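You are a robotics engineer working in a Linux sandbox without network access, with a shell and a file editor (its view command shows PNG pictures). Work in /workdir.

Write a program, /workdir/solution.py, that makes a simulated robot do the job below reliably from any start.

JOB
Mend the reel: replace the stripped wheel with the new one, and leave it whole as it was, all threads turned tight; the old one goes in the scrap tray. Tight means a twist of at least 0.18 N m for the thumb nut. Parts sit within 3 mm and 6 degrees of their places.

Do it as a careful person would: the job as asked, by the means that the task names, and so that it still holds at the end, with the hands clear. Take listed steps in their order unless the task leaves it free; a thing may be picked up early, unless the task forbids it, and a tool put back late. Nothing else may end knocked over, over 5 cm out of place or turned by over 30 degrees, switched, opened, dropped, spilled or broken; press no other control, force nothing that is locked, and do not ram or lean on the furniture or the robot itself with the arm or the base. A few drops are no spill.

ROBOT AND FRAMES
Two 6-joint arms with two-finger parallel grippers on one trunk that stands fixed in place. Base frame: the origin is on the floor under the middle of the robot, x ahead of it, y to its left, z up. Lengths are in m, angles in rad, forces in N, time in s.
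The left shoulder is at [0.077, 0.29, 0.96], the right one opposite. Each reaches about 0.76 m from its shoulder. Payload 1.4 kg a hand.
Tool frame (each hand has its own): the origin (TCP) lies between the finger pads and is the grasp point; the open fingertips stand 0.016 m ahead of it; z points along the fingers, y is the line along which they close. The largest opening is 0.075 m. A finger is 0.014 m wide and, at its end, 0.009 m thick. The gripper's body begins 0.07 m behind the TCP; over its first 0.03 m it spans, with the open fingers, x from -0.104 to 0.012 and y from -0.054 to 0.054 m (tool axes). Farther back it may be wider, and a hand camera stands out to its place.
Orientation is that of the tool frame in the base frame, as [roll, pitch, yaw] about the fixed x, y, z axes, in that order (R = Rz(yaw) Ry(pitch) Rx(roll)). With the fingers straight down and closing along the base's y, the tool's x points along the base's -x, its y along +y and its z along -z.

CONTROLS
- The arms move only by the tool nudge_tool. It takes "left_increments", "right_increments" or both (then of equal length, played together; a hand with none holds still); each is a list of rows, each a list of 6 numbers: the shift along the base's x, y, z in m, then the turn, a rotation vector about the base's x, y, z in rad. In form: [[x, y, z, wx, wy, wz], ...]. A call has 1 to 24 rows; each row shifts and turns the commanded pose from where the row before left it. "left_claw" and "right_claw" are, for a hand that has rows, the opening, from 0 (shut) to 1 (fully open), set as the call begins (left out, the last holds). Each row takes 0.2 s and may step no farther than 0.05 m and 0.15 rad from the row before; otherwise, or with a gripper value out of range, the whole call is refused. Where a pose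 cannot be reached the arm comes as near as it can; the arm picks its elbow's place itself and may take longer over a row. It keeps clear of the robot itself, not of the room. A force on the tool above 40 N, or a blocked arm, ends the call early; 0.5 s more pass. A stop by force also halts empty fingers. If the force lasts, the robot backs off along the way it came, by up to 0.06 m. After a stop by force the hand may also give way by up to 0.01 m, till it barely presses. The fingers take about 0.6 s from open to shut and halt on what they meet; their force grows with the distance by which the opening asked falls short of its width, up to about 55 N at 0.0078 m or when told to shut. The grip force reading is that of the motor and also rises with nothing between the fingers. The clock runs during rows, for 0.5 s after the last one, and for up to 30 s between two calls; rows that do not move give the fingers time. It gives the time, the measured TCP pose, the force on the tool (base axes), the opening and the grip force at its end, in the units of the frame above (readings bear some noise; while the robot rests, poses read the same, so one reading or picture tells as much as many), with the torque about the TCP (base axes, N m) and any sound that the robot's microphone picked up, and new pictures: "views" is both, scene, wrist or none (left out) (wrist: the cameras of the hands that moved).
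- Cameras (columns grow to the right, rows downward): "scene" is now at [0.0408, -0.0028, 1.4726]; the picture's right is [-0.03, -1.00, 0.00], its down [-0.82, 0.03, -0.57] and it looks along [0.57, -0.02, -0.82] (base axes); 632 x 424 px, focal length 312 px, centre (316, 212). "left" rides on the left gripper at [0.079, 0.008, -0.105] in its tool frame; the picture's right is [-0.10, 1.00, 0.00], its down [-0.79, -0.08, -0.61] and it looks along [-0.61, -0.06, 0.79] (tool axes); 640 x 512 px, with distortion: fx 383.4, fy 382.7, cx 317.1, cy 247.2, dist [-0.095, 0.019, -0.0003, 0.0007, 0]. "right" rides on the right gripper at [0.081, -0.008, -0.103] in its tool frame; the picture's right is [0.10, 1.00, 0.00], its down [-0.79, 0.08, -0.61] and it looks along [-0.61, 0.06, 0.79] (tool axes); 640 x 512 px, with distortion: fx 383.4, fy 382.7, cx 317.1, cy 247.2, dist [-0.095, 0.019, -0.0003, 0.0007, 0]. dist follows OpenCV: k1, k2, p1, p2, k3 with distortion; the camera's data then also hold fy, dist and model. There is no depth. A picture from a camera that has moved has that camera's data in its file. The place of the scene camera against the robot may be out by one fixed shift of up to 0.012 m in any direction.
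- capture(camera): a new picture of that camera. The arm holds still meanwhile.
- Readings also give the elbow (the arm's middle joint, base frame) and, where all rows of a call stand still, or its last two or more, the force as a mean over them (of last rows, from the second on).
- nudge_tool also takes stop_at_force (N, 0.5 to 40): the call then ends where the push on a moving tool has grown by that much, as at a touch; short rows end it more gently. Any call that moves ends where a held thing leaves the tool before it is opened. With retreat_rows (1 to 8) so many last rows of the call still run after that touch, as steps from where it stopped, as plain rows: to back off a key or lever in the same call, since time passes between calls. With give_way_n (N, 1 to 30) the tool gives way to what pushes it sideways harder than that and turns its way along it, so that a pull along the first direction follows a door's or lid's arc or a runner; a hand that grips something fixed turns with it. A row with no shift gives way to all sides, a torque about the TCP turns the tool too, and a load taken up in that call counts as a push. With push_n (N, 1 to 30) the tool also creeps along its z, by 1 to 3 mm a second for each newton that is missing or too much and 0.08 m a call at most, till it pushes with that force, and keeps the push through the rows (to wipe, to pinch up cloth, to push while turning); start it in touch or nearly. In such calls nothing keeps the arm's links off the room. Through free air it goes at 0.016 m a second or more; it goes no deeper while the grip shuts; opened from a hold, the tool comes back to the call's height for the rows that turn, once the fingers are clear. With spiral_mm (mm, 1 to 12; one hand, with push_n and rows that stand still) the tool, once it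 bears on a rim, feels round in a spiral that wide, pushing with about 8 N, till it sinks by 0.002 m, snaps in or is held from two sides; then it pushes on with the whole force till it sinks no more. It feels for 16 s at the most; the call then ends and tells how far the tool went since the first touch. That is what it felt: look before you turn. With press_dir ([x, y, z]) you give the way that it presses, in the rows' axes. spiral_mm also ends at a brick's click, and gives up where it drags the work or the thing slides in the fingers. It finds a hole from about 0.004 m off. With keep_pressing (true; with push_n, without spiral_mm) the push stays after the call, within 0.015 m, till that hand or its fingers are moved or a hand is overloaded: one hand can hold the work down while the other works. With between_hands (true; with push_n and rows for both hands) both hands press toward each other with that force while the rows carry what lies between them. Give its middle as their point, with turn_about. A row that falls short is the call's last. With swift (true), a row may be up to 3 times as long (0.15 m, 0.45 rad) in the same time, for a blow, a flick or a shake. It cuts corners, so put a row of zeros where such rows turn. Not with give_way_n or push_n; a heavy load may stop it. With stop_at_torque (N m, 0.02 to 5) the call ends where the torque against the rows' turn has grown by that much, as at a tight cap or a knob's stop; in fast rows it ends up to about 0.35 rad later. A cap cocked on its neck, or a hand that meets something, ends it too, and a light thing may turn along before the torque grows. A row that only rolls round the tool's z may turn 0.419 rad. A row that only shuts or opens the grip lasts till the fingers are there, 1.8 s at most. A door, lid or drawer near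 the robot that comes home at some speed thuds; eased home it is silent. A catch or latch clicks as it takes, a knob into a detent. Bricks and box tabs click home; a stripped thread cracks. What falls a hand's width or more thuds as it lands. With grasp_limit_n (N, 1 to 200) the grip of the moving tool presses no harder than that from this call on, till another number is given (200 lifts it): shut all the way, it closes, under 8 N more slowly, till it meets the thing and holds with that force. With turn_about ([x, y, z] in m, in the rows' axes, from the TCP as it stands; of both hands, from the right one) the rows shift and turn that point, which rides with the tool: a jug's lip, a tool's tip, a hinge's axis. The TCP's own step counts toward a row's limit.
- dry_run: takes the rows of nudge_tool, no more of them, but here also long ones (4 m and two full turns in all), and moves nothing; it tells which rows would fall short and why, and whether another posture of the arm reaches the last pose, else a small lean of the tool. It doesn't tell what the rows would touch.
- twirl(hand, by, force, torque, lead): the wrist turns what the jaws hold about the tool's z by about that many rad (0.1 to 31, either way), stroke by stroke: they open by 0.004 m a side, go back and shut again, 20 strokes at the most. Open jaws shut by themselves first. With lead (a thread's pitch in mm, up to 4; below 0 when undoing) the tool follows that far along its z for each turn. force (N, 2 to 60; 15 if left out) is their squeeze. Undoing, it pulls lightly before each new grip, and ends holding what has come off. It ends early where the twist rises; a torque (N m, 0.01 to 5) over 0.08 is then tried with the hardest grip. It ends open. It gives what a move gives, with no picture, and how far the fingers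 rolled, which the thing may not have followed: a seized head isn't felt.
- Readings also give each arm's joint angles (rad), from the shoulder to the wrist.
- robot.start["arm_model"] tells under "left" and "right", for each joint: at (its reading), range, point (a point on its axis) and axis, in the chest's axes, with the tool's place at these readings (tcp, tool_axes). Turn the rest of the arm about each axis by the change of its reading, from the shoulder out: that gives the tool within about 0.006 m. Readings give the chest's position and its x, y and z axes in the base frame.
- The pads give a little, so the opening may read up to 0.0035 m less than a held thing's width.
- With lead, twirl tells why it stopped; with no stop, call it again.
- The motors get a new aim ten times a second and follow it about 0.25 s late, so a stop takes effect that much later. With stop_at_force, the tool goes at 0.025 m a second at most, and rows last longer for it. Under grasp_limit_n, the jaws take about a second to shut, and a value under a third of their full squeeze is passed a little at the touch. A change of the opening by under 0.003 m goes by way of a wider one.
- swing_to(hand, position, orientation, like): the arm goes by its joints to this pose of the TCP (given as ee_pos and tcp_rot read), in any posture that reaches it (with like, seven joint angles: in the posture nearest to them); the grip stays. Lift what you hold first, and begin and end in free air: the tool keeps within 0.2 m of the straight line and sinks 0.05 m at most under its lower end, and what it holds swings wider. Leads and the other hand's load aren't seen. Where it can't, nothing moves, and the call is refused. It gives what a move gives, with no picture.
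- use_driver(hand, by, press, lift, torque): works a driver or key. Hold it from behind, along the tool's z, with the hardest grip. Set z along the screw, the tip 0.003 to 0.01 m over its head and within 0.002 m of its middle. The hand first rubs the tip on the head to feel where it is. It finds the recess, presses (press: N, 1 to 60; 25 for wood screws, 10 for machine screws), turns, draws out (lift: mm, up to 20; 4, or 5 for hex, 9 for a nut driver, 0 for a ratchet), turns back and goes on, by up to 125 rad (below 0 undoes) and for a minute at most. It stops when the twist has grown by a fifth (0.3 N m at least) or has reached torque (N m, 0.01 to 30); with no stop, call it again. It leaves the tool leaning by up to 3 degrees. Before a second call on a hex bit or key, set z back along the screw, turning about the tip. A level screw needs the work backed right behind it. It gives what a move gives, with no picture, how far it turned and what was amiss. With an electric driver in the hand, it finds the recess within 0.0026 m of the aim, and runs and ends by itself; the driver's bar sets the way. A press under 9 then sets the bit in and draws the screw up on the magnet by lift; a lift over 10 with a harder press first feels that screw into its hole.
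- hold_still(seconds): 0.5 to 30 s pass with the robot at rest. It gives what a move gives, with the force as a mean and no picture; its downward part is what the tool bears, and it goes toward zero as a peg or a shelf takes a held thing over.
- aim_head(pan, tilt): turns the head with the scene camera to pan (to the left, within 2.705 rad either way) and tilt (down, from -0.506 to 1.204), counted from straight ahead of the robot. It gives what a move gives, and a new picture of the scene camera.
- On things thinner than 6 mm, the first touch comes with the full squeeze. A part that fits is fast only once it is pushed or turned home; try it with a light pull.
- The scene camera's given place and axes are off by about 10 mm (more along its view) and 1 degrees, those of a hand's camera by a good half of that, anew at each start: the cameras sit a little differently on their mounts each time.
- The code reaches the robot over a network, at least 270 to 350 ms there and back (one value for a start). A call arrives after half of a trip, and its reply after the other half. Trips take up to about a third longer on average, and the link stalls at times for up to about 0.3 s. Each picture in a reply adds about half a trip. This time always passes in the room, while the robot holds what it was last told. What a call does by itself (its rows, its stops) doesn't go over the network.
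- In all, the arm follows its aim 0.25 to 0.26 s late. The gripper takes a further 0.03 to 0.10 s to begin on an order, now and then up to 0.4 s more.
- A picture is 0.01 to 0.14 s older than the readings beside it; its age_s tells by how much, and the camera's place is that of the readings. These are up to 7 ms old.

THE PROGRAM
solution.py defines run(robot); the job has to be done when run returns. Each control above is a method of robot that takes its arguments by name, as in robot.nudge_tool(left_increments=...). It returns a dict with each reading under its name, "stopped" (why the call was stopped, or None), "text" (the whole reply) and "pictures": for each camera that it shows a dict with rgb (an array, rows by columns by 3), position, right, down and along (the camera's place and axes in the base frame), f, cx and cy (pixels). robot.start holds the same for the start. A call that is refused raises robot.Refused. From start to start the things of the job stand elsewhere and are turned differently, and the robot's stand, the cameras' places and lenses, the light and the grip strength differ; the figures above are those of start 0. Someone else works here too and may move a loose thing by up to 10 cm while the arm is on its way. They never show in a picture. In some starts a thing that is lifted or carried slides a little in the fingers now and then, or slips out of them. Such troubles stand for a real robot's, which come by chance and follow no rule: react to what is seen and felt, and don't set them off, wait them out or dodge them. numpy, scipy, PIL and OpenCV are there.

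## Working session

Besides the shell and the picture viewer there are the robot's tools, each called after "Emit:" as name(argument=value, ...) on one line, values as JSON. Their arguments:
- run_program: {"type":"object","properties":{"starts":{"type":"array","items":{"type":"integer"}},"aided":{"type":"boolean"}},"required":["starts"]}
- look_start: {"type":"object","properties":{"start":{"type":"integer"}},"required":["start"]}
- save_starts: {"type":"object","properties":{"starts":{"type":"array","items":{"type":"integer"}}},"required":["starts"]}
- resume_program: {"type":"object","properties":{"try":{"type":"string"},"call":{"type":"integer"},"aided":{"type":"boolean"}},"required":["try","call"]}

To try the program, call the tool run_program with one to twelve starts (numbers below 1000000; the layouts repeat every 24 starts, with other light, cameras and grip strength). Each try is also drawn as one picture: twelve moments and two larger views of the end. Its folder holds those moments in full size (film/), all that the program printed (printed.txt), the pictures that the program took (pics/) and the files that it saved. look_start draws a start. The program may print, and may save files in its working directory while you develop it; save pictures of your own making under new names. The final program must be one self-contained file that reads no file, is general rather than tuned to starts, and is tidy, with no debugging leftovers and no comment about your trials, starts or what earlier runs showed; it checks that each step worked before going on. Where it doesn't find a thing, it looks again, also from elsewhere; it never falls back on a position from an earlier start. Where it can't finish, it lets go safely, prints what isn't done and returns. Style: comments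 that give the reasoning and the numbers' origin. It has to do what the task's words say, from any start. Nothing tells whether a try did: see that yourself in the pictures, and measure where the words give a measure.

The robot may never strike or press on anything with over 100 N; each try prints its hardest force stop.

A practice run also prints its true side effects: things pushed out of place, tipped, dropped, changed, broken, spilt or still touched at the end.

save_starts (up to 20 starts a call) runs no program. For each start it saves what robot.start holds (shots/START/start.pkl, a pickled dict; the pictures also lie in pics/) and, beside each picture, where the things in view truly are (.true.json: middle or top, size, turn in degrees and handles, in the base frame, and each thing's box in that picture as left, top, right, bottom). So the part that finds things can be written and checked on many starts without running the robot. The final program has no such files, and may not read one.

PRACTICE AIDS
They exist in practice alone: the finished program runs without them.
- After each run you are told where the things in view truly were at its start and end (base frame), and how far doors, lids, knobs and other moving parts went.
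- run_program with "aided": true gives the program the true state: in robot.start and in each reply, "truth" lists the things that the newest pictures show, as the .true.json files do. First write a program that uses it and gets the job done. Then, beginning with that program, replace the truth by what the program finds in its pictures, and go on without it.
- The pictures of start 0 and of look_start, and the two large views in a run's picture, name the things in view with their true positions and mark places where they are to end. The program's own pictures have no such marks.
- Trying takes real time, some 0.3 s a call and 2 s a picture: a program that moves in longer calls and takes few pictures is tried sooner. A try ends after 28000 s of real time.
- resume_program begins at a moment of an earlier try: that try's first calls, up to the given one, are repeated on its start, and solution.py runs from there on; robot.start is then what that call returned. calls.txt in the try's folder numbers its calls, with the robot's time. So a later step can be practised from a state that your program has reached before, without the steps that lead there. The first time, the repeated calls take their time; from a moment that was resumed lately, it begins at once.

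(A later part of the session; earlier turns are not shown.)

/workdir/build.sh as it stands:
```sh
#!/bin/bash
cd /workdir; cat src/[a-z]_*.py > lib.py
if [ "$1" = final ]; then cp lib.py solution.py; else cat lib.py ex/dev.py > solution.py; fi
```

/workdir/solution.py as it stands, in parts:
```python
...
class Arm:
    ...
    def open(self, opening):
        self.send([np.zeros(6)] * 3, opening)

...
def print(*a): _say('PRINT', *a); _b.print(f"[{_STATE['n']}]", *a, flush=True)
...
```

```bash
cd /workdir && cat ex/dev.py ex/drop.py ed.py; ls runs | tail -30
```

```text
# ======================= development wrapper (not part of the solution)
import pickle, traceback, functools, time as _time, os
np.set_printoptions(precision=2, suppress=True, linewidth=220)
_LOG, _STATE = [], {'n': 0, 'clock': 0, 'truth': {}}
import builtins as _b
_OUT = []
def _say(*a):
    if not _OUT: _OUT.append(open('log.txt', 'w'))
    _b.print(f"[{_STATE['n']:4d} {_STATE['clock']:6.1f}]", *a, file=_OUT[0], flush=True)
def print(*a): _say('PRINT', *a); _b.print(f"[{_STATE['n']}]", *a, flush=True)
class _Proxy:
    def __init__(s, r): s._r = r; s.start = r.start; s.Refused = r.Refused
    def __getattr__(s, name):
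        f = getattr(s._r, name)
        def call(**k):
            r = f(**k); _STATE['n'] += 1; _STATE['clock'] = r.get('clock', _STATE['clock'])
            for t in r.get('truth') or []:
                if 'centre' in t: _STATE['truth'][t['name']] = t
            if r.get('pictures'): _STATE['pic'] = list(r['pictures'].values())[0]; _STATE['picn'] = _STATE['n']; _PICS[_STATE['n']] = _pack(_STATE['pic'])
            _LOG.append((name, k, {a: b for a, b in r.items() if a != 'pictures'}))
            extra = [l for l in r['text'].split('\n') if l and not l.startswith(('left_', 'right_', 'chest', 'head', 'clock')) and 'joints allow' not in l]
            if r.get('stopped') or (extra and name == 'nudge_tool'): _say('  !!', name, r.get('stopped'), [e for e in extra if e != r.get('stopped')])
            return r
        return call
_PICS, _FITS, _FIX, _MOVES = {}, [], [], []
def _pack(p): return {**p, 'rgb': cv2.imencode('.png', np.asarray(p['rgb']))[1]}
def _truth(name):
    t = _STATE['truth'].get({'lid': 'reel lid', 'case': 'reel case'}.get(name, name))
    return '' if t is None else f"T{np.array(t['centre'])*1000} y{t['yaw']:.0f} t{t['tilt']}"
_find = Part.find
def _pfind(self, view, guess, covariance, others=(), pivot=None, starts=None):
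    f = _find(self, view, guess, covariance, others, pivot, starts); j = _STATE['job'].jig
    if _STATE.get('quiet'): return f
    rel = (f.frame[:3, 3] - j[:3, 3]) * 1000
    _say(f"    fit {self.name:14s} {'ok ' if f.sure else 'NO '} n{f.count} sh{f.share:.2f} st{f.strain:.1f} at{rel} tilt{f.frame[:2,2]/DEG} d{(f.frame[:3,3]-guess[:3,3])*1000}", 'WIDE' if starts else '', _truth(self.name))
    _FITS.append(dict(pic=_STATE['picn'], name=self.name, cam=view.frame, hidden=np.packbits(view.hidden), guess=guess, cov=covariance, others=[(p.name, q.copy()) for p, q in others], pivot=pivot, starts=starts, frame=f.frame.copy(), found=f.found, agrees=f.agrees, sure=f.sure, truth=dict(_STATE['truth']), jig=j))
    return f
Part.find = _pfind
_round = Part.fits_round
def _pround(self, view, place, known=()):
    _STATE['quiet'] = True; r = _round(self, view, place, known); _STATE['quiet'] = False; j = _STATE['job'].jig
    _say(f"    round {self.name}", [f"n{f.count} sh{f.share:.2f} t{tilt_of(f.frame)/DEG:.0f} {(self.middle_of(f.frame)-j[:3,3])*1000}" for f in r[:1] + [f for f in r if f.frame[:3,2] @ r[0].frame[:3,2] < 0.9][:1]], _truth(self.name))
    _FITS.append(dict(pic=_STATE['picn'], name='lost', part=self.name, cam=view.frame, hidden=np.packbits(view.hidden), place=place, known=known, frame=r[0].frame if r else None, truth=dict(_STATE['truth']), jig=j))
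    return r
Part.fits_round = _pround
_plate = find_plate
def find_plate(view, guess, covariance, pivot, others):
    f = _plate(view, guess, covariance, pivot, others); d = f.frame @ inverse(guess)
    _say(f"    plate {'ok ' if f.sure else 'NO '} n{f.count} sh{f.share:.2f} st{f.strain:.1f} d{(carry(d,pivot)-pivot)*1000} r{turn_of(d[:3,:3])/DEG} prior{np.sqrt(np.diag(covariance))[:3]*1000} sd{np.sqrt(np.diag(f.covariance))[:3]*1000}")
    _FITS.append(dict(pic=_STATE['picn'], name='plate', cam=view.frame, hidden=np.packbits(view.hidden), guess=guess, cov=covariance, others=[(p.name, q.copy()) for p, q in others], pivot=pivot, frame=f.frame, found=f.found, agrees=f.agrees, sure=f.sure))
    return f
_slab = Slab.find
def _sfind(self, view, guess, covariance, *a, **k):
    f = _slab(self, view, guess, covariance, *a, **k)
    if self is TRAY:
        _say(f"    tray n{f.count} sh{f.share:.2f} d{(f.frame[:3,3]-guess[:3,3])*1000}")
        _FITS.append(dict(pic=_STATE['picn'], name='tray', cam=view.frame, hidden=np.packbits(view.hidden), guess=guess, cov=covariance, frame=f.frame, found=f.found, agrees=f.agrees, sure=f.share > 0.6))
    return f
Slab.find = _sfind
_learn = Misreading.learn
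def _mlearn(self, *a): _FIX.append((self.chain.points[0][1], *a)); _learn(self, *a)
Misreading.learn = _mlearn
_follow = Arm.follow
def _afollow(self, poses, **k):
    q0, t0 = self.joints, self.tool; r = _follow(self, poses, **k); g = gap(self.tool, poses[-1])
    _MOVES.append((self.side, q0, self.aim, self.lash, self.joints_for(poses[-1], self.joints), self.joints, np.r_[self.misreading.backlash, self.friction.play], len(poses), k, _STATE['n']))
    _say(f"      mv {self.side[0]} {len(poses):2d} by{gap(poses[-1],t0)[:3]*1000} err{g[:3]*1000} {g[3:]/DEG} w{self.opening*1000:.1f} tw{self.twist:.2f}", '' if k.get('free', True) else 'contact')
    return r
Arm.follow = _afollow
def _brief(x):
    if isinstance(x, Part): return x.name
    if isinstance(x, Arm): return x.side
    if isinstance(x, (float, np.floating)): return f'{x:.3f}'
    if isinstance(x, np.ndarray): return str(np.round((x[:3, 3] if x.ndim == 2 else x) * 1000))
    if isinstance(x, (tuple, list)): return '(' + ', '.join(map(_brief, x)) + ')'
    return x if isinstance(x, str) else type(x).__name__ if x is not None and not isinstance(x, (int, bool)) else str(x)
def _trace(cls, name):
    f = getattr(cls, name)
    @functools.wraps(f)
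    def g(self, *a, **k):
        _say(name, *map(_brief, a)); r = f(self, *a, **k)
        if r is not None: _say(' ', name, '->', _brief(r))
        return r
    setattr(cls, name, g)
for _n in list(vars(Job)):
    if callable(vars(Job)[_n]) and not _n.startswith(('_', 'see_', 'above', 'others', 'yaw_at', 'grips', 'swing_round', 'stand_clear', 'travel', 'pose_in', 'place', 'let_go', 'fits', 'height_of', 'nearest', 'errand', 'follow_on', 'close_on', 'next_step', 'attempt', 'odd_setting', 'make_way', 'lies_in', 'likely', 'odd_grips')) and _n != 'look': _trace(Job, _n)
_trace(Arm, 'lower')
_back = Job.back_off
def _jback(self):
    _say('TRUTH', {k: (np.round(np.array(t['centre'])*1000).tolist(), t['tilt']) for k, t in _STATE['truth'].items()})
    for a in self.arms:
        if a.pinch[2] < 0.93: self.robot.capture(camera=a.side)
    _say('TRUTH', {k: (np.round(np.array(t['centre'])*1000).tolist(), t['tilt']) for k, t in _STATE['truth'].items()})
    _back(self)
Job.back_off = _jback
_init = Job.__init__
def _jinit(self, robot): _STATE['job'] = self; _init(self, robot)
Job.__init__ = _jinit
_run = run
def run(robot):
    t = _time.time()
    try: _run(_Proxy(robot))
    except BaseException: print('CRASH', traceback.format_exc()[-500:])
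    finally:
        j = _STATE.get('job'); _say('END real', round(_time.time() - t), 'cpu', round(_time.process_time()), [np.r_[a.misreading.backlash, a.friction.play] * 1000 for a in j.arms])
        pickle.dump(dict(start={k: v for k, v in robot.start.items() if k != 'pictures'}, log=_LOG, pics=_PICS, fits=_FITS, fixes=_FIX, moves=_MOVES, seats=[a.seat for a in j.arms]), open('log.pkl', 'wb'))


# ======================= experiment: the hand lets go of what it carries now and then
_DROP = dict(n=0, rng=None, most=4, per=0.45, stop=True, views=False)
_send = Arm.send
def _dsend(self, rows, opening=None, **options):
    j = _STATE['job']
    if _DROP['rng'] is None: _DROP['rng'] = np.random.default_rng(int(abs(self.robot.start['left_ee_pos'][0] * 1e4 + self.robot.start['right_ee_pos'][1] * 1e6 + self.robot.start['right_force'][0] * 777)) + _DROP.get('seed', 0))
    rng = _DROP['rng']; lengths = np.array([np.linalg.norm(r[:3]) for r in rows])
    if self.part and self.part not in j.stack and opening is None and not options and _DROP['n'] < _DROP['most'] and self.part.name in _DROP.get('parts', self.part.name) and len(rows) > 1 and rng.random() < lengths.sum() / _DROP['per']:
        _DROP['n'] += 1; k = int(np.clip(rng.choice(len(rows), p=lengths / lengths.sum()), 0, len(rows) - 1)); part, self.part = self.part, None
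        if k: _send(self, rows[:k])
        _say('DROP', part.name, 'at', (j.hold.frame[:3, 3] - j.jig[:3, 3]) * 1000, 'row', k, 'of', len(rows)); _DROP['part'] = part
        rest = list(rows[k:]) + [np.zeros(6)] * 2
        _send(self, rest[:2], part.width + 6 * MM)
        self.part = part
        return _send(self, (rest[2:] + [np.zeros(6)] * 4)[:24], 0.0)
    return _send(self, rows, opening, **options)
Arm.send = _dsend
_back2 = Job.back_off
def _dback(self):
    _back2(self)
    part = _DROP.pop('part', None)
    if part and _DROP['views']:
        name = {'lid': 'reel lid'}.get(part.name, part.name); _STATE['truth'].pop(name, None)
        self.look_over_bench(); t = _STATE['truth'].get(name)
        _say('LANDED', part.name, t and ((np.array(t['centre']) - self.jig[:3, 3]) * 1000, 'tilt', t['tilt']), 'scenepic', _STATE['picn'])
        place = np.array(t['centre']) if t else self.post
        arm = self.nearest_hands(place)[0]; arm.open(FULL_OPENING)
        for height, back, swing in ((0.15, 0.03, 0), (0.11, 0.0, 0.5)):
            yaw = bearing(place - arm.shoulder) + swing
            goal = grip_pose(self.above(place - heading(yaw) * back, height), yaw, 15 * DEG)
            if arm.reaches(goal):
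                self.travel(arm, goal); v = self.look(arm); t = _STATE['truth'].get(name)
                _FITS.append(dict(pic=_STATE['picn'], name='lost', part=part.name, cam=v.frame, hidden=np.packbits(v.hidden), others=[(p.name, q.copy()) for p, q in self.others()], truth=dict(_STATE['truth']), jig=self.jig, side=arm.side))
                _say('LANDED2', part.name, t and ((np.array(t['centre']) - self.jig[:3, 3]) * 1000, 'tilt', t['tilt']), 'pic', _STATE['picn'])
Job.back_off = _dback
_screw = Job.screw_down
def _dscrew(self):
    if _DROP['stop']: _say('REACHED screw_down'); self.tight = True
    else: _screw(self)
Job.screw_down = _dscrew
A, B, C, D, E, F = ('src/a_geom.py', 'src/b_vision.py', 'src/c_models.py', 'src/d_arm.py', 'src/e_bench.py', 'src/f_job.py')
def sub(path, old, new):
    s = open(path).read()
    assert s.count(old) == 1, (path, old, s.count(old))
    open(path, 'w').write(s.replace(old, new))
021_start6
021_start8
021_start9
022_start13
022_start9
023_start9
024_start1001
024_start1002
024_start15
024_start16
024_start17
024_start18
024_start19
024_start20
024_start21
024_start22
024_start23
024_start9
025_start1003
025_start1004
025_start1005
025_start1006
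025_start1007
025_start1008
025_start1009
025_start1010
025_start1011
025_start1012
025_start1013
025_start1014
```

```bash
cd /workdir && cp -r src src_026 && sh build.sh && cat ex/drop.py >> solution.py && python -c "
import ast,sys
ast.parse(open('solution.py').read()); import solution; print('ok')"
```

```text
ok
```

Emit:
run_program(starts=[1003,1004,1005,1006,1007,1008,1009,1010,1011,1012,1013,1014], aided=true)

```text
start 1003: the program ran to its end; ended at 2341 s after 807 calls; force stops 0; side effects: none; picture: runs/026_start1003/film.png
truly, at the start (base frame, m): reel case middle [0.451, -0.17, 0.785], turned -90.0 degrees; new wheel middle [0.465, -0.35, 0.752], turned -17.0 degrees; reel lid middle [0.44, -0.17, 0.79], turned -90.0 degrees; thumb nut middle [0.44, -0.17, 0.809], turned -90.0 degrees; scrap tray top [0.55, 0.02, 0.744], turned -90.0 degrees; scrap tray middle [0.55, 0.02, 0.755], turned -90.0 degrees; leaflet middle [0.725, -0.28, 0.873], turned -88.0 degrees
truly, at the end (base frame, m): reel case middle [0.451, -0.171, 0.785], turned -89.0 degrees; reel lid middle [0.44, -0.171, 0.79], turned -88.0 degrees; thumb nut middle [0.374, -0.039, 0.754], turned -153.0 degrees; stripped wheel middle [0.537, 0.012, 0.756], turned -73.0 degrees; scrap tray top [0.55, 0.02, 0.744], turned -90.0 degrees
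[112] Trouble: the thumb nut has slipped out of the fingers.
[147] Trouble: the thumb nut has slipped out of the fingers.
[177] Trouble: the thumb nut has slipped out of the fingers.
[188] Trouble: the thumb nut lies so that no hand can take it.
[256] Trouble: the thumb nut has slipped out of the fingers.
[310] Trouble: the thumb nut lies so that no hand can take it.
[322] Trouble: the thumb nut lies so that no hand can take it.
[338] Trouble: the thumb nut lies so that no hand can take it.
[350] Trouble: the thumb nut is not where it was.
[359] Trouble: the right arm cannot reach [ 0.38 -0.59  0.9 ].
[371] Trouble: the thumb nut lies so that no hand can take it.
[383] Trouble: the thumb nut lies so that no hand can take it.
[642] Trouble: the thumb nut is not where it was.
[682] Trouble: the thumb nut is not to be seen on the post.
[691] Trouble: the thumb nut lies so that no hand can take it.
[793] Trouble: the right arm cannot reach [0.37 0.06 0.84].
[807] Not done: tightening the thumb nut.

start 1004: the program ran to its end; ended at 1222 s after 479 calls; force stops 0; side effects: none; picture: runs/026_start1004/film.png
truly, at the start (base frame, m): reel case middle [0.501, 0.03, 0.785], turned -90.0 degrees; new wheel middle [0.623, 0.092, 0.752], turned 156.0 degrees; reel lid middle [0.49, 0.03, 0.79], turned -90.0 degrees; thumb nut middle [0.49, 0.03, 0.809], turned -90.0 degrees; scrap tray top [0.6, 0.22, 0.744], turned -90.0 degrees; scrap tray middle [0.6, 0.22, 0.755], turned -90.0 degrees
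truly, at the end (base frame, m): reel case middle [0.501, 0.031, 0.785], turned -90.0 degrees; reel lid middle [0.49, 0.031, 0.79], turned 1.0 degrees; thumb nut middle [0.49, 0.031, 0.817], turned 142.0 degrees; stripped wheel middle [0.578, 0.224, 0.756], turned -67.0 degrees; scrap tray top [0.6, 0.22, 0.744], turned -90.0 degrees; scrap tray middle [0.6, 0.22, 0.755], turned -90.0 degrees
[269] Trouble: the lid is not where it was.
[296] Trouble: the lid has slipped out of the fingers.
[364] Trouble: the lid has slipped out of the fingers.
[432] Trouble: the thumb nut has slipped out of the fingers.
[479] The reel is mended.

start 1005: the program ran to its end; ended at 912 s after 334 calls; force stops 0; side effects: none; picture: runs/026_start1005/film.png
truly, at the start (base frame, m): reel case middle [0.501, -0.17, 0.785], turned -90.0 degrees; new wheel middle [0.587, -0.262, 0.752], turned 101.0 degrees; reel lid middle [0.49, -0.17, 0.79], turned -90.0 degrees; thumb nut middle [0.49, -0.17, 0.809], turned -90.0 degrees; scrap tray top [0.6, 0.02, 0.744], turned -90.0 degrees; scrap tray middle [0.6, 0.02, 0.755], turned -90.0 degrees
truly, at the end (base frame, m): reel case middle [0.501, -0.17, 0.785], turned -89.0 degrees; new wheel middle [0.49, -0.17, 0.77], turned 105.0 degrees; reel lid middle [0.489, -0.17, 0.79], turned -60.0 degrees; thumb nut middle [0.49, -0.17, 0.817], turned -54.0 degrees; stripped wheel middle [0.569, -0.011, 0.768], turned -72.0 degrees; scrap tray top [0.6, 0.02, 0.744], turned -90.0 degrees
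[132] Trouble: the lid has slipped out of the fingers.
[149] Trouble: the lid is not where it was.
[181] Trouble: the stripped wheel has slipped out of the fingers.
[209] Trouble: the new wheel has slipped out of the fingers.
[334] The reel is mended.

start 1006: the program ran to its end; ended at 880 s after 343 calls; force stops 0; side effects: none; picture: runs/026_start1006/film.png
truly, at the start (base frame, m): reel case middle [0.501, -0.07, 0.785], turned -90.0 degrees; new wheel middle [0.502, -0.266, 0.752], turned 125.0 degrees; reel lid middle [0.49, -0.07, 0.79], turned -90.0 degrees; thumb nut middle [0.49, -0.07, 0.809], turned -90.0 degrees; scrap tray top [0.6, 0.12, 0.744], turned -90.0 degrees; scrap tray middle [0.6, 0.12, 0.755], turned -90.0 degrees
truly, at the end (base frame, m): reel case middle [0.502, -0.07, 0.785], turned -89.0 degrees; reel lid middle [0.491, -0.07, 0.79], turned -35.0 degrees; thumb nut middle [0.491, -0.071, 0.817], turned -98.0 degrees; stripped wheel middle [0.618, 0.12, 0.756], turned -46.0 degrees; scrap tray top [0.6, 0.12, 0.744], turned -90.0 degrees
[140] Trouble: the lid has slipped out of the fingers.
[217] Trouble: the stripped wheel has slipped out of the fingers.
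[343] The reel is mended.

start 1007: the program ran to its end; ended at 1158 s after 444 calls; force stops 0; side effects: none; picture: runs/026_start1007/film.png
truly, at the start (base frame, m): reel case middle [0.451, -0.17, 0.785], turned -90.0 degrees; new wheel middle [0.511, -0.324, 0.752], turned -98.0 degrees; reel lid middle [0.44, -0.17, 0.79], turned -90.0 degrees; thumb nut middle [0.44, -0.17, 0.809], turned -90.0 degrees; scrap tray top [0.55, 0.02, 0.744], turned -90.0 degrees; scrap tray middle [0.55, 0.02, 0.755], turned -90.0 degrees
truly, at the end (base frame, m): reel case middle [0.451, -0.171, 0.785], turned -89.0 degrees; new wheel middle [0.44, -0.171, 0.77], turned -74.0 degrees; reel lid middle [0.44, -0.171, 0.79], turned -85.0 degrees; thumb nut middle [0.44, -0.171, 0.817], turned 125.0 degrees; stripped wheel middle [0.531, 0.007, 0.756], turned -74.0 degrees; scrap tray top [0.55, 0.02, 0.744], turned -90.0 degrees
[104] Trouble: the thumb nut has slipped out of the fingers.
[133] Trouble: the thumb nut has slipped out of the fingers.
[164] Trouble: the thumb nut has slipped out of the fingers.
[197] Trouble: the thumb nut has slipped out of the fingers.
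[444] The reel is mended.

start 1008: the program ran to its end; ended at 1473 s after 395 calls; force stops 0; side effects: none; picture: runs/026_start1008/film.png
truly, at the start (base frame, m): reel case middle [0.501, 0.03, 0.785], turned -90.0 degrees; new wheel middle [0.548, -0.18, 0.752], turned 139.0 degrees; reel lid middle [0.49, 0.03, 0.79], turned -90.0 degrees; thumb nut middle [0.49, 0.03, 0.809], turned -90.0 degrees; scrap tray top [0.6, 0.22, 0.744], turned -90.0 degrees; scrap tray middle [0.6, 0.22, 0.755], turned -90.0 degrees
truly, at the end (base frame, m): reel case middle [0.5, 0.03, 0.785], turned -89.0 degrees; new wheel middle [0.548, -0.18, 0.752], turned 139.0 degrees; reel lid middle [0.431, 0.232, 0.751], turned 65.0 degrees; thumb nut middle [0.475, 0.162, 0.747], turned -103.0 degrees; stripped wheel middle [0.534, 0.134, 0.756], turned -10.0 degrees; scrap tray top [0.6, 0.22, 0.744], turned -90.0 degrees; scrap tray middle [0.6, 0.22, 0.755], turned -90.0 degrees
[192] Trouble: the lid has slipped out of the fingers.
[265] Trouble: the stripped wheel has slipped out of the fingers.
[276] Trouble: the stripped wheel lies so that no hand can take it.
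[285] Trouble: the stripped wheel lies so that no hand can take it.
[294] Trouble: the stripped wheel lies so that no hand can take it.
[303] Trouble: the stripped wheel lies so that no hand can take it.
[312] Trouble: the stripped wheel lies so that no hand can take it.
[321] Trouble: the stripped wheel lies so that no hand can take it.
[330] Trouble: the stripped wheel lies so that no hand can take it.
[339] Trouble: the stripped wheel lies so that no hand can take it.
[348] Trouble: the stripped wheel lies so that no hand can take it.
[357] Trouble: the stripped wheel lies so that no hand can take it.
[366] Trouble: the stripped wheel lies so that no hand can take it.
[375] Trouble: the stripped wheel lies so that no hand can take it.
[384] Trouble: the stripped wheel lies so that no hand can take it.
[393] Trouble: the stripped wheel lies so that no hand can take it.
[395] Not done: scrapping the stripped wheel, fitting the new wheel, closing the lid over it, tightening the thumb nut.

start 1009: the program ran to its end; ended at 1218 s after 450 calls; force stops 0; side effects: none; picture: runs/026_start1009/film.png
truly, at the start (base frame, m): reel case middle [0.501, -0.07, 0.785], turned -90.0 degrees; new wheel middle [0.548, -0.223, 0.752], turned 80.0 degrees; reel lid middle [0.49, -0.07, 0.79], turned -90.0 degrees; thumb nut middle [0.49, -0.07, 0.809], turned -90.0 degrees; scrap tray top [0.6, 0.12, 0.744], turned -90.0 degrees; scrap tray middle [0.6, 0.12, 0.755], turned -90.0 degrees
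truly, at the end (base frame, m): reel case middle [0.503, -0.07, 0.785], turned -90.0 degrees; reel lid middle [0.491, -0.07, 0.79], turned -81.0 degrees; thumb nut middle [0.492, -0.07, 0.817], turned -105.0 degrees; stripped wheel middle [0.586, 0.105, 0.756], turned 163.0 degrees; scrap tray top [0.6, 0.12, 0.744], turned -90.0 degrees
[162] Trouble: the stripped wheel has slipped out of the fingers.
[187] Trouble: the stripped wheel has slipped out of the fingers.
[254] Trouble: the stripped wheel has slipped out of the fingers.
[450] The reel is mended.

start 1010: the program ran to its end; ended at 1507 s after 407 calls; force stops 0; side effects: none; picture: runs/026_start1010/film.png
truly, at the start (base frame, m): reel case middle [0.501, 0.03, 0.785], turned -90.0 degrees; new wheel middle [0.611, -0.06, 0.752], turned -140.0 degrees; reel lid middle [0.49, 0.03, 0.79], turned -90.0 degrees; thumb nut middle [0.49, 0.03, 0.809], turned -90.0 degrees; scrap tray top [0.6, 0.22, 0.744], turned -90.0 degrees; scrap tray middle [0.6, 0.22, 0.755], turned -90.0 degrees
truly, at the end (base frame, m): reel case middle [0.5, 0.03, 0.785], turned -89.0 degrees; new wheel middle [0.508, 0.01, 0.791], turned -130.0 degrees; reel lid middle [0.456, 0.288, 0.751], turned -46.0 degrees; thumb nut middle [0.493, 0.155, 0.747], turned -45.0 degrees; stripped wheel middle [0.602, 0.221, 0.756], turned -64.0 degrees; scrap tray top [0.6, 0.22, 0.744], turned -90.0 degrees
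[135] Trouble: the lid does not come down on the bench.
[206] Trouble: the new wheel has slipped out of the fingers.
[220] Trouble: the new wheel is not where it was.
[236] Trouble: the new wheel is not where it was.
[254] Trouble: the new wheel is not where it was.
[272] Trouble: the new wheel is not where it was.
[284] Trouble: the new wheel is not where it was.
[299] Trouble: the new wheel is not where it was.
[312] Trouble: the new wheel lies so that no hand can take it.
[321] Trouble: the new wheel lies so that no hand can take it.
[336] Trouble: the new wheel is not where it was.
[355] Trouble: the new wheel is not where it was.
[374] Trouble: the new wheel is not where it was.
[386] Trouble: the new wheel lies so that no hand can take it.
[395] Trouble: the new wheel lies so that no hand can take it.
[405] Trouble: the new wheel lies so that no hand can take it.
[407] Not done: fitting the new wheel, closing the lid over it, tightening the thumb nut.

start 1011: the program ran to its end; ended at 1129 s after 393 calls; force stops 0; side effects: none; picture: runs/026_start1011/film.png
truly, at the start (base frame, m): reel case middle [0.501, -0.12, 0.785], turned -90.0 degrees; new wheel middle [0.45, -0.248, 0.752], turned -26.0 degrees; reel lid middle [0.49, -0.12, 0.79], turned -90.0 degrees; thumb nut middle [0.49, -0.12, 0.809], turned -90.0 degrees; scrap tray top [0.6, 0.07, 0.744], turned -90.0 degrees; scrap tray middle [0.6, 0.07, 0.755], turned -90.0 degrees
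truly, at the end (base frame, m): reel case middle [0.501, -0.12, 0.785], turned -89.0 degrees; reel lid middle [0.49, -0.12, 0.79], turned -87.0 degrees; thumb nut middle [0.49, -0.12, 0.817], turned -36.0 degrees; stripped wheel middle [0.605, 0.1, 0.757], turned -170.0 degrees; scrap tray top [0.6, 0.07, 0.744], turned -90.0 degrees
[105] Trouble: the thumb nut has slipped out of the fingers.
[173] Trouble: the stripped wheel has slipped out of the fingers.
[205] Trouble: the stripped wheel has slipped out of the fingers.
[221] Trouble: the stripped wheel is not where it was.
[248] Trouble: the stripped wheel has slipped out of the fingers.
[338] Trouble: the thumb nut is not where it was.
[393] The reel is mended.

start 1012: the program ran to its end; ended at 1091 s after 422 calls; force stops 0; side effects: none; picture: runs/026_start1012/film.png
truly, at the start (base frame, m): reel case middle [0.501, -0.17, 0.785], turned -90.0 degrees; new wheel middle [0.483, -0.319, 0.752], turned 164.0 degrees; reel lid middle [0.49, -0.17, 0.79], turned -90.0 degrees; thumb nut middle [0.49, -0.17, 0.809], turned -90.0 degrees; scrap tray top [0.6, 0.02, 0.744], turned -90.0 degrees; scrap tray middle [0.6, 0.02, 0.755], turned -90.0 degrees
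truly, at the end (base frame, m): reel case middle [0.5, -0.17, 0.785], turned -91.0 degrees; new wheel middle [0.489, -0.17, 0.77], turned 48.0 degrees; reel lid middle [0.489, -0.17, 0.79], turned -89.0 degrees; thumb nut middle [0.489, -0.17, 0.817], turned -57.0 degrees; stripped wheel middle [0.578, 0.006, 0.756], turned -76.0 degrees; scrap tray top [0.6, 0.02, 0.744], turned -90.0 degrees
[155] Trouble: the stripped wheel has slipped out of the fingers.
[222] Trouble: the new wheel has slipped out of the fingers.
[251] Trouble: the new wheel has slipped out of the fingers.
[403] The thumb nut is held up 5 mm above its seat; lining it up again.
[422] The reel is mended.

start 1013: the program ran to its end; ended at 1100 s after 454 calls; force stops 0; side effects: none; picture: runs/026_start1013/film.png
truly, at the start (base frame, m): reel case middle [0.401, -0.17, 0.785], turned -90.0 degrees; new wheel middle [0.386, -0.32, 0.752], turned 152.0 degrees; reel lid middle [0.39, -0.17, 0.79], turned -90.0 degrees; thumb nut middle [0.39, -0.17, 0.809], turned -90.0 degrees; scrap tray top [0.5, 0.02, 0.744], turned -90.0 degrees; scrap tray middle [0.5, 0.02, 0.755], turned -90.0 degrees; leaflet middle [0.651, -0.281, 0.873], turned -100.0 degrees
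truly, at the end (base frame, m): reel case middle [0.402, -0.17, 0.785], turned -90.0 degrees; new wheel middle [0.392, -0.17, 0.77], turned 174.0 degrees; reel lid middle [0.391, -0.17, 0.79], turned -83.0 degrees; thumb nut middle [0.391, -0.17, 0.817], turned 7.0 degrees; stripped wheel middle [0.486, 0.01, 0.756], turned -71.0 degrees; scrap tray top [0.5, 0.02, 0.744], turned -90.0 degrees; leaflet middle [0.651, -0.281, 0.873], turned -100.0 degrees
[264] Trouble: the thumb nut has slipped out of the fingers.
[296] Trouble: the thumb nut has slipped out of the fingers.
[362] Trouble: the thumb nut has slipped out of the fingers.
[399] The thumb nut is held up 8 mm above its seat; lining it up again.
[407] The thumb nut is held up 8 mm above its seat; lining it up again.
[421] The thumb nut is held up 8 mm above its seat; lining it up again.
[428] The thumb nut is held up 8 mm above its seat; lining it up again.
[438] The thumb nut is held up 8 mm above its seat; lining it up again.
[454] The reel is mended.

start 1014: the program ran to its end; ended at 1371 s after 344 calls; force stops 0; side effects: none; picture: runs/026_start1014/film.png
truly, at the start (base frame, m): reel case middle [0.501, -0.07, 0.785], turned -90.0 degrees; new wheel middle [0.493, -0.207, 0.752], turned 125.0 degrees; reel lid middle [0.49, -0.07, 0.79], turned -90.0 degrees; thumb nut middle [0.49, -0.07, 0.809], turned -90.0 degrees; scrap tray top [0.6, 0.12, 0.744], turned -90.0 degrees; scrap tray middle [0.6, 0.12, 0.755], turned -90.0 degrees
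truly, at the end (base frame, m): reel case middle [0.501, -0.071, 0.785], turned -88.0 degrees; new wheel middle [0.493, -0.207, 0.752], turned 125.0 degrees; reel lid middle [0.574, -0.222, 0.751], turned -107.0 degrees; thumb nut middle [0.432, 0.054, 0.747], turned 144.0 degrees; stripped wheel middle [0.53, 0.036, 0.756], turned 69.0 degrees; scrap tray top [0.6, 0.12, 0.744], turned -90.0 degrees
[205] Trouble: the stripped wheel has slipped out of the fingers.
[216] Trouble: the stripped wheel lies so that no hand can take it.
[225] Trouble: the stripped wheel lies so that no hand can take it.
[234] Trouble: the stripped wheel lies so that no hand can take it.
[243] Trouble: the stripped wheel lies so that no hand can take it.
[252] Trouble: the stripped wheel lies so that no hand can take it.
[261] Trouble: the stripped wheel lies so that no hand can take it.
[270] Trouble: the stripped wheel lies so that no hand can take it.
[279] Trouble: the stripped wheel lies so that no hand can take it.
[288] Trouble: the stripped wheel lies so that no hand can take it.
[297] Trouble: the stripped wheel lies so that no hand can take it.
[306] Trouble: the stripped wheel lies so that no hand can take it.
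[315] Trouble: the stripped wheel lies so that no hand can take it.
[324] Trouble: the stripped wheel lies so that no hand can take it.
[333] Trouble: the stripped wheel lies so that no hand can take it.
[342] Trouble: the stripped wheel lies so that no hand can take it.
[344] Not done: scrapping the stripped wheel, fitting the new wheel, closing the lid over it, tightening the thumb nut.
```

```bash
cd /workdir; for k in 1008 1014 1010; do echo == $k; grep -E "DROP|round|salvage|Trouble|TRUTH|CRASH|END|held up|!!" runs/026_start$k/log.txt | head -22 | cut -c1-260; done
```

```text
== 1008
[ 190  445.6] DROP lid at [-6.77 22.74 90.29] row 3 of 19
[ 192  451.8] PRINT Trouble: the lid has slipped out of the fingers.
[ 192  451.8] TRUTH {'reel case': ([500.0, 30.0, 785.0], 0), 'new wheel': ([548.0, -180.0, 752.0], 0), 'reel lid': ([478.0, 102.0, 771.0], 40), 'thumb nut': ([475.0, 162.0, 747.0], 0), 'scrap tray': ([600.0, 220.0, 755.0], 0), 'leaflet': ([785.0, -70.0, 873.0]
[ 193  451.8] TRUTH {'reel case': ([500.0, 30.0, 785.0], 0), 'new wheel': ([548.0, -180.0, 752.0], 0), 'reel lid': ([478.0, 102.0, 771.0], 40), 'thumb nut': ([475.0, 162.0, 747.0], 0), 'scrap tray': ([600.0, 220.0, 755.0], 0), 'leaflet': ([785.0, -70.0, 873.0]
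[ 200  467.7]     round lid ['n124 sh0.82 t40 [-11.92  71.81  32.04]', 'n140 sh0.60 t155 [-11.18  64.81  23.93]'] T[478. 102. 771.] y-77 t40
[ 203  489.0]     round lid ['n113 sh0.74 t40 [-11.65  71.51  31.19]', 'n107 sh0.52 t130 [-11.04  65.11  24.18]'] T[478. 102. 771.] y-77 t40
[ 203  489.0] salvage lid [449.  85. 772.]
[ 239  587.5]     round lid ['n134 sh0.88 t0 [-58.62 201.91  11.55]', 'n132 sh0.61 t128 [-59.74 202.55   5.03]'] T[431. 232. 751.] y65 t0
[ 242  607.1]     round lid ['n128 sh0.84 t0 [-58.33 201.74  11.24]', 'n116 sh0.56 t180 [-59.46 201.81   2.53]'] T[431. 232. 751.] y65 t0
[ 263  673.7] DROP stripped wheel at [21.58 48.63 81.2 ] row 5 of 19
[ 265  679.5] PRINT Trouble: the stripped wheel has slipped out of the fingers.
[ 265  679.5] TRUTH {'reel case': ([500.0, 30.0, 785.0], 0), 'new wheel': ([548.0, -180.0, 752.0], 0), 'reel lid': ([431.0, 232.0, 751.0], 0), 'thumb nut': ([475.0, 162.0, 747.0], 0), 'scrap tray': ([600.0, 220.0, 755.0], 0), 'leaflet': ([785.0, -70.0, 873.0],
[ 266  679.5] TRUTH {'reel case': ([500.0, 30.0, 785.0], 0), 'new wheel': ([548.0, -180.0, 752.0], 0), 'reel lid': ([431.0, 232.0, 751.0], 0), 'thumb nut': ([475.0, 162.0, 747.0], 0), 'scrap tray': ([600.0, 220.0, 755.0], 0), 'leaflet': ([785.0, -70.0, 873.0],
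[ 273  696.3]     round stripped wheel ['n48 sh0.64 t118 [50.53 98.8   9.69]', 'n42 sh0.56 t137 [ 54.32 112.88   8.28]'] T[534. 134. 756.] y-10 t124
[ 276  718.8]     round stripped wheel ['n66 sh0.73 t123 [ 44.28 103.5   16.25]'] T[534. 134. 756.] y-10 t124
[ 276  718.8] salvage stripped wheel [502. 135. 773.]
[ 276  718.8] PRINT Trouble: the stripped wheel lies so that no hand can take it.
[ 276  718.8] TRUTH {'reel case': ([500.0, 30.0, 785.0], 0), 'new wheel': ([548.0, -180.0, 752.0], 0), 'reel lid': ([431.0, 232.0, 751.0], 0), 'thumb nut': ([475.0, 162.0, 747.0], 0), 'scrap tray': ([600.0, 220.0, 755.0], 0), 'leaflet': ([785.0, -70.0, 873.0],
[ 277  718.8] TRUTH {'reel case': ([500.0, 30.0, 785.0], 0), 'new wheel': ([548.0, -180.0, 752.0], 0), 'reel lid': ([431.0, 232.0, 751.0], 0), 'thumb nut': ([475.0, 162.0, 747.0], 0), 'scrap tray': ([600.0, 220.0, 755.0], 0), 'leaflet': ([785.0, -70.0, 873.0],
[ 282  755.3]     round stripped wheel ['n47 sh0.63 t117 [51.24 98.25  9.23]', 'n46 sh0.61 t138 [ 54.36 112.33   7.84]'] T[534. 134. 756.] y-10 t124
[ 285  776.8]     round stripped wheel ['n63 sh0.69 t123 [ 44.02 103.62  16.84]'] T[534. 134. 756.] y-10 t124
[ 285  776.8] salvage stripped wheel [502. 135. 773.]
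== 1014
[ 127  342.4]   !! nudge_tool stopped in row 4 (right hand): the torque grew by the amount asked; the commanded pose is now the measured one []
[ 203  503.8] DROP stripped wheel at [43.72 75.26 70.01] row 8 of 20
[ 205  509.1] PRINT Trouble: the stripped wheel has slipped out of the fingers.
[ 205  509.1] TRUTH {'reel case': ([501.0, -71.0, 785.0], 0), 'new wheel': ([493.0, -207.0, 752.0], 0), 'reel lid': ([574.0, -222.0, 751.0], 0), 'thumb nut': ([432.0, 54.0, 747.0], 0), 'scrap tray': ([600.0, 120.0, 755.0], 0), 'leaflet': ([785.0, -121.0, 873.0
[ 206  509.1] TRUTH {'reel case': ([501.0, -71.0, 785.0], 0), 'new wheel': ([493.0, -207.0, 752.0], 0), 'reel lid': ([574.0, -222.0, 751.0], 0), 'thumb nut': ([432.0, 54.0, 747.0], 0), 'scrap tray': ([600.0, 120.0, 755.0], 0), 'leaflet': ([785.0, -121.0, 873.0
[ 213  527.0]     round stripped wheel ['n56 sh0.75 t124 [ 41.76 102.95  11.43]', 'n45 sh0.60 t130 [ 50.32 114.11  11.12]'] T[530.  36. 756.] y69 t123
[ 216  549.7]     round stripped wheel ['n66 sh0.73 t123 [ 42.11 105.53  13.48]'] T[530.  36. 756.] y69 t123
[ 216  549.7] salvage stripped wheel [524.  48. 758.]
[ 216  549.7] PRINT Trouble: the stripped wheel lies so that no hand can take it.
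[ 216  549.7] TRUTH {'reel case': ([501.0, -71.0, 785.0], 0), 'new wheel': ([493.0, -207.0, 752.0], 0), 'reel lid': ([574.0, -222.0, 751.0], 0), 'thumb nut': ([432.0, 54.0, 747.0], 0), 'scrap tray': ([600.0, 120.0, 755.0], 0), 'leaflet': ([785.0, -121.0, 873.0
[ 217  549.7] TRUTH {'reel case': ([501.0, -71.0, 785.0], 0), 'new wheel': ([493.0, -207.0, 752.0], 0), 'reel lid': ([574.0, -222.0, 751.0], 0), 'thumb nut': ([432.0, 54.0, 747.0], 0), 'scrap tray': ([600.0, 120.0, 755.0], 0), 'leaflet': ([785.0, -121.0, 873.0
[ 222  586.2]     round stripped wheel ['n52 sh0.69 t124 [ 41.83 102.87  10.83]', 'n45 sh0.60 t129 [ 50.71 113.62  10.55]'] T[530.  36. 756.] y69 t123
[ 225  606.0]     round stripped wheel ['n69 sh0.76 t123 [ 42.55 105.58  13.2 ]'] T[530.  36. 756.] y69 t123
[ 225  606.0] salvage stripped wheel [525.  48. 758.]
[ 225  606.0] PRINT Trouble: the stripped wheel lies so that no hand can take it.
[ 225  606.0] TRUTH {'reel case': ([501.0, -71.0, 785.0], 0), 'new wheel': ([493.0, -207.0, 752.0], 0), 'reel lid': ([574.0, -222.0, 751.0], 0), 'thumb nut': ([432.0, 54.0, 747.0], 0), 'scrap tray': ([600.0, 120.0, 755.0], 0), 'leaflet': ([785.0, -121.0, 873.0
[ 226  606.0] TRUTH {'reel case': ([501.0, -71.0, 785.0], 0), 'new wheel': ([493.0, -207.0, 752.0], 0), 'reel lid': ([574.0, -222.0, 751.0], 0), 'thumb nut': ([432.0, 54.0, 747.0], 0), 'scrap tray': ([600.0, 120.0, 755.0], 0), 'leaflet': ([785.0, -121.0, 873.0
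[ 231  643.0]     round stripped wheel ['n50 sh0.67 t124 [ 42.18 102.82  10.45]', 'n50 sh0.62 t141 [ 49.78 111.85   7.11]'] T[530.  36. 756.] y69 t123
[ 234  666.0]     round stripped wheel ['n67 sh0.73 t123 [ 42.49 105.38  13.15]'] T[530.  36. 756.] y69 t123
[ 234  666.0] salvage stripped wheel [525.  48. 758.]
[ 234  666.0] PRINT Trouble: the stripped wheel lies so that no hand can take it.
[ 234  666.0] TRUTH {'reel case': ([501.0, -71.0, 785.0], 0), 'new wheel': ([493.0, -207.0, 752.0], 0), 'reel lid': ([574.0, -222.0, 751.0], 0), 'thumb nut': ([432.0, 54.0, 747.0], 0), 'scrap tray': ([600.0, 120.0, 755.0], 0), 'leaflet': ([785.0, -121.0, 873.0
== 1010
[ 131  352.5] DROP lid at [-73.08 137.53  32.28] row 1 of 6
[ 135  359.9] PRINT Trouble: the lid does not come down on the bench.
[ 135  359.9] TRUTH {'reel case': ([500.0, 29.0, 785.0], 0), 'new wheel': ([611.0, -60.0, 752.0], 0), 'reel lid': ([420.0, 169.0, 751.0], 0), 'thumb nut': ([493.0, 155.0, 747.0], 0), 'scrap tray': ([600.0, 220.0, 755.0], 0), 'leaflet': ([795.0, 58.0, 873.0], 0
[ 136  359.9] TRUTH {'reel case': ([500.0, 29.0, 785.0], 0), 'new wheel': ([611.0, -60.0, 752.0], 0), 'reel lid': ([420.0, 169.0, 751.0], 0), 'thumb nut': ([493.0, 155.0, 747.0], 0), 'scrap tray': ([600.0, 220.0, 755.0], 0), 'leaflet': ([795.0, 58.0, 873.0], 0
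[ 143  375.3] DROP lid at [-37.42 256.47   0.12] row 0 of 4
[ 204  504.1] DROP new wheel at [ 10.38 -10.29  93.36] row 12 of 18
[ 206  509.3] PRINT Trouble: the new wheel has slipped out of the fingers.
[ 206  509.3] TRUTH {'reel case': ([500.0, 30.0, 785.0], 0), 'new wheel': ([508.0, 10.0, 791.0], 59), 'reel lid': ([456.0, 288.0, 751.0], 0), 'thumb nut': ([493.0, 155.0, 747.0], 0), 'scrap tray': ([600.0, 220.0, 755.0], 0), 'leaflet': ([795.0, 58.0, 873.0], 0
[ 207  509.3] TRUTH {'reel case': ([500.0, 30.0, 785.0], 0), 'new wheel': ([508.0, 10.0, 791.0], 59), 'reel lid': ([456.0, 288.0, 751.0], 0), 'thumb nut': ([493.0, 155.0, 747.0], 0), 'scrap tray': ([600.0, 220.0, 755.0], 0), 'leaflet': ([795.0, 58.0, 873.0], 0
[ 214  527.5]     round new wheel ['n89 sh0.62 t51 [ 28.29 -36.67  33.01]', 'n71 sh0.56 t101 [ 44.07 -54.07  12.51]'] T[508.  10. 791.] y-130 t59
[ 217  550.0]     round new wheel ['n80 sh0.56 t48 [ 41.38 -27.18  32.89]', 'n75 sh0.59 t101 [ 65.44 -39.63  11.27]'] T[508.  10. 791.] y-130 t59
[ 217  550.0] salvage new wheel [519.  18. 759.]
[ 220  578.9] PRINT Trouble: the new wheel is not where it was.
[ 220  578.9] TRUTH {'reel case': ([500.0, 30.0, 785.0], 0), 'new wheel': ([508.0, 10.0, 791.0], 59), 'reel lid': ([456.0, 288.0, 751.0], 0), 'thumb nut': ([493.0, 155.0, 747.0], 0), 'scrap tray': ([600.0, 220.0, 755.0], 0), 'leaflet': ([795.0, 58.0, 873.0], 0
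[ 221  578.9] TRUTH {'reel case': ([500.0, 30.0, 785.0], 0), 'new wheel': ([508.0, 10.0, 791.0], 59), 'reel lid': ([456.0, 288.0, 751.0], 0), 'thumb nut': ([493.0, 155.0, 747.0], 0), 'scrap tray': ([600.0, 220.0, 755.0], 0), 'leaflet': ([795.0, 58.0, 873.0], 0
[ 227  596.9]     round new wheel ['n87 sh0.69 t51 [ 29.09 -36.93  32.78]', 'n66 sh0.52 t128 [ 42.27 -49.6    8.76]'] T[508.  10. 791.] y-130 t59
[ 230  617.4]     round new wheel ['n74 sh0.71 t60 [ 19.55 -20.08  49.16]', 'n66 sh0.52 t99 [ 65.52 -39.93  11.11]'] T[508.  10. 791.] y-130 t59
[ 230  617.4] salvage new wheel [495.  25. 777.]
[ 236  654.7] PRINT Trouble: the new wheel is not where it was.
[ 236  654.7] TRUTH {'reel case': ([500.0, 30.0, 785.0], 0), 'new wheel': ([508.0, 10.0, 791.0], 59), 'reel lid': ([456.0, 288.0, 751.0], 0), 'thumb nut': ([493.0, 155.0, 747.0], 0), 'scrap tray': ([600.0, 220.0, 755.0], 0), 'leaflet': ([795.0, 58.0, 873.0], 0
[ 237  654.7] TRUTH {'reel case': ([500.0, 30.0, 785.0], 0), 'new wheel': ([508.0, 10.0, 791.0], 59), 'reel lid': ([456.0, 288.0, 751.0], 0), 'thumb nut': ([493.0, 155.0, 747.0], 0), 'scrap tray': ([600.0, 220.0, 755.0], 0), 'leaflet': ([795.0, 58.0, 873.0], 0
[ 245  676.9]     round new wheel ['n74 sh0.60 t49 [ 30.15 -35.66  33.07]', 'n71 sh0.55 t104 [ 40.68 -52.49   7.49]'] T[508.  10. 791.] y-130 t59
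```

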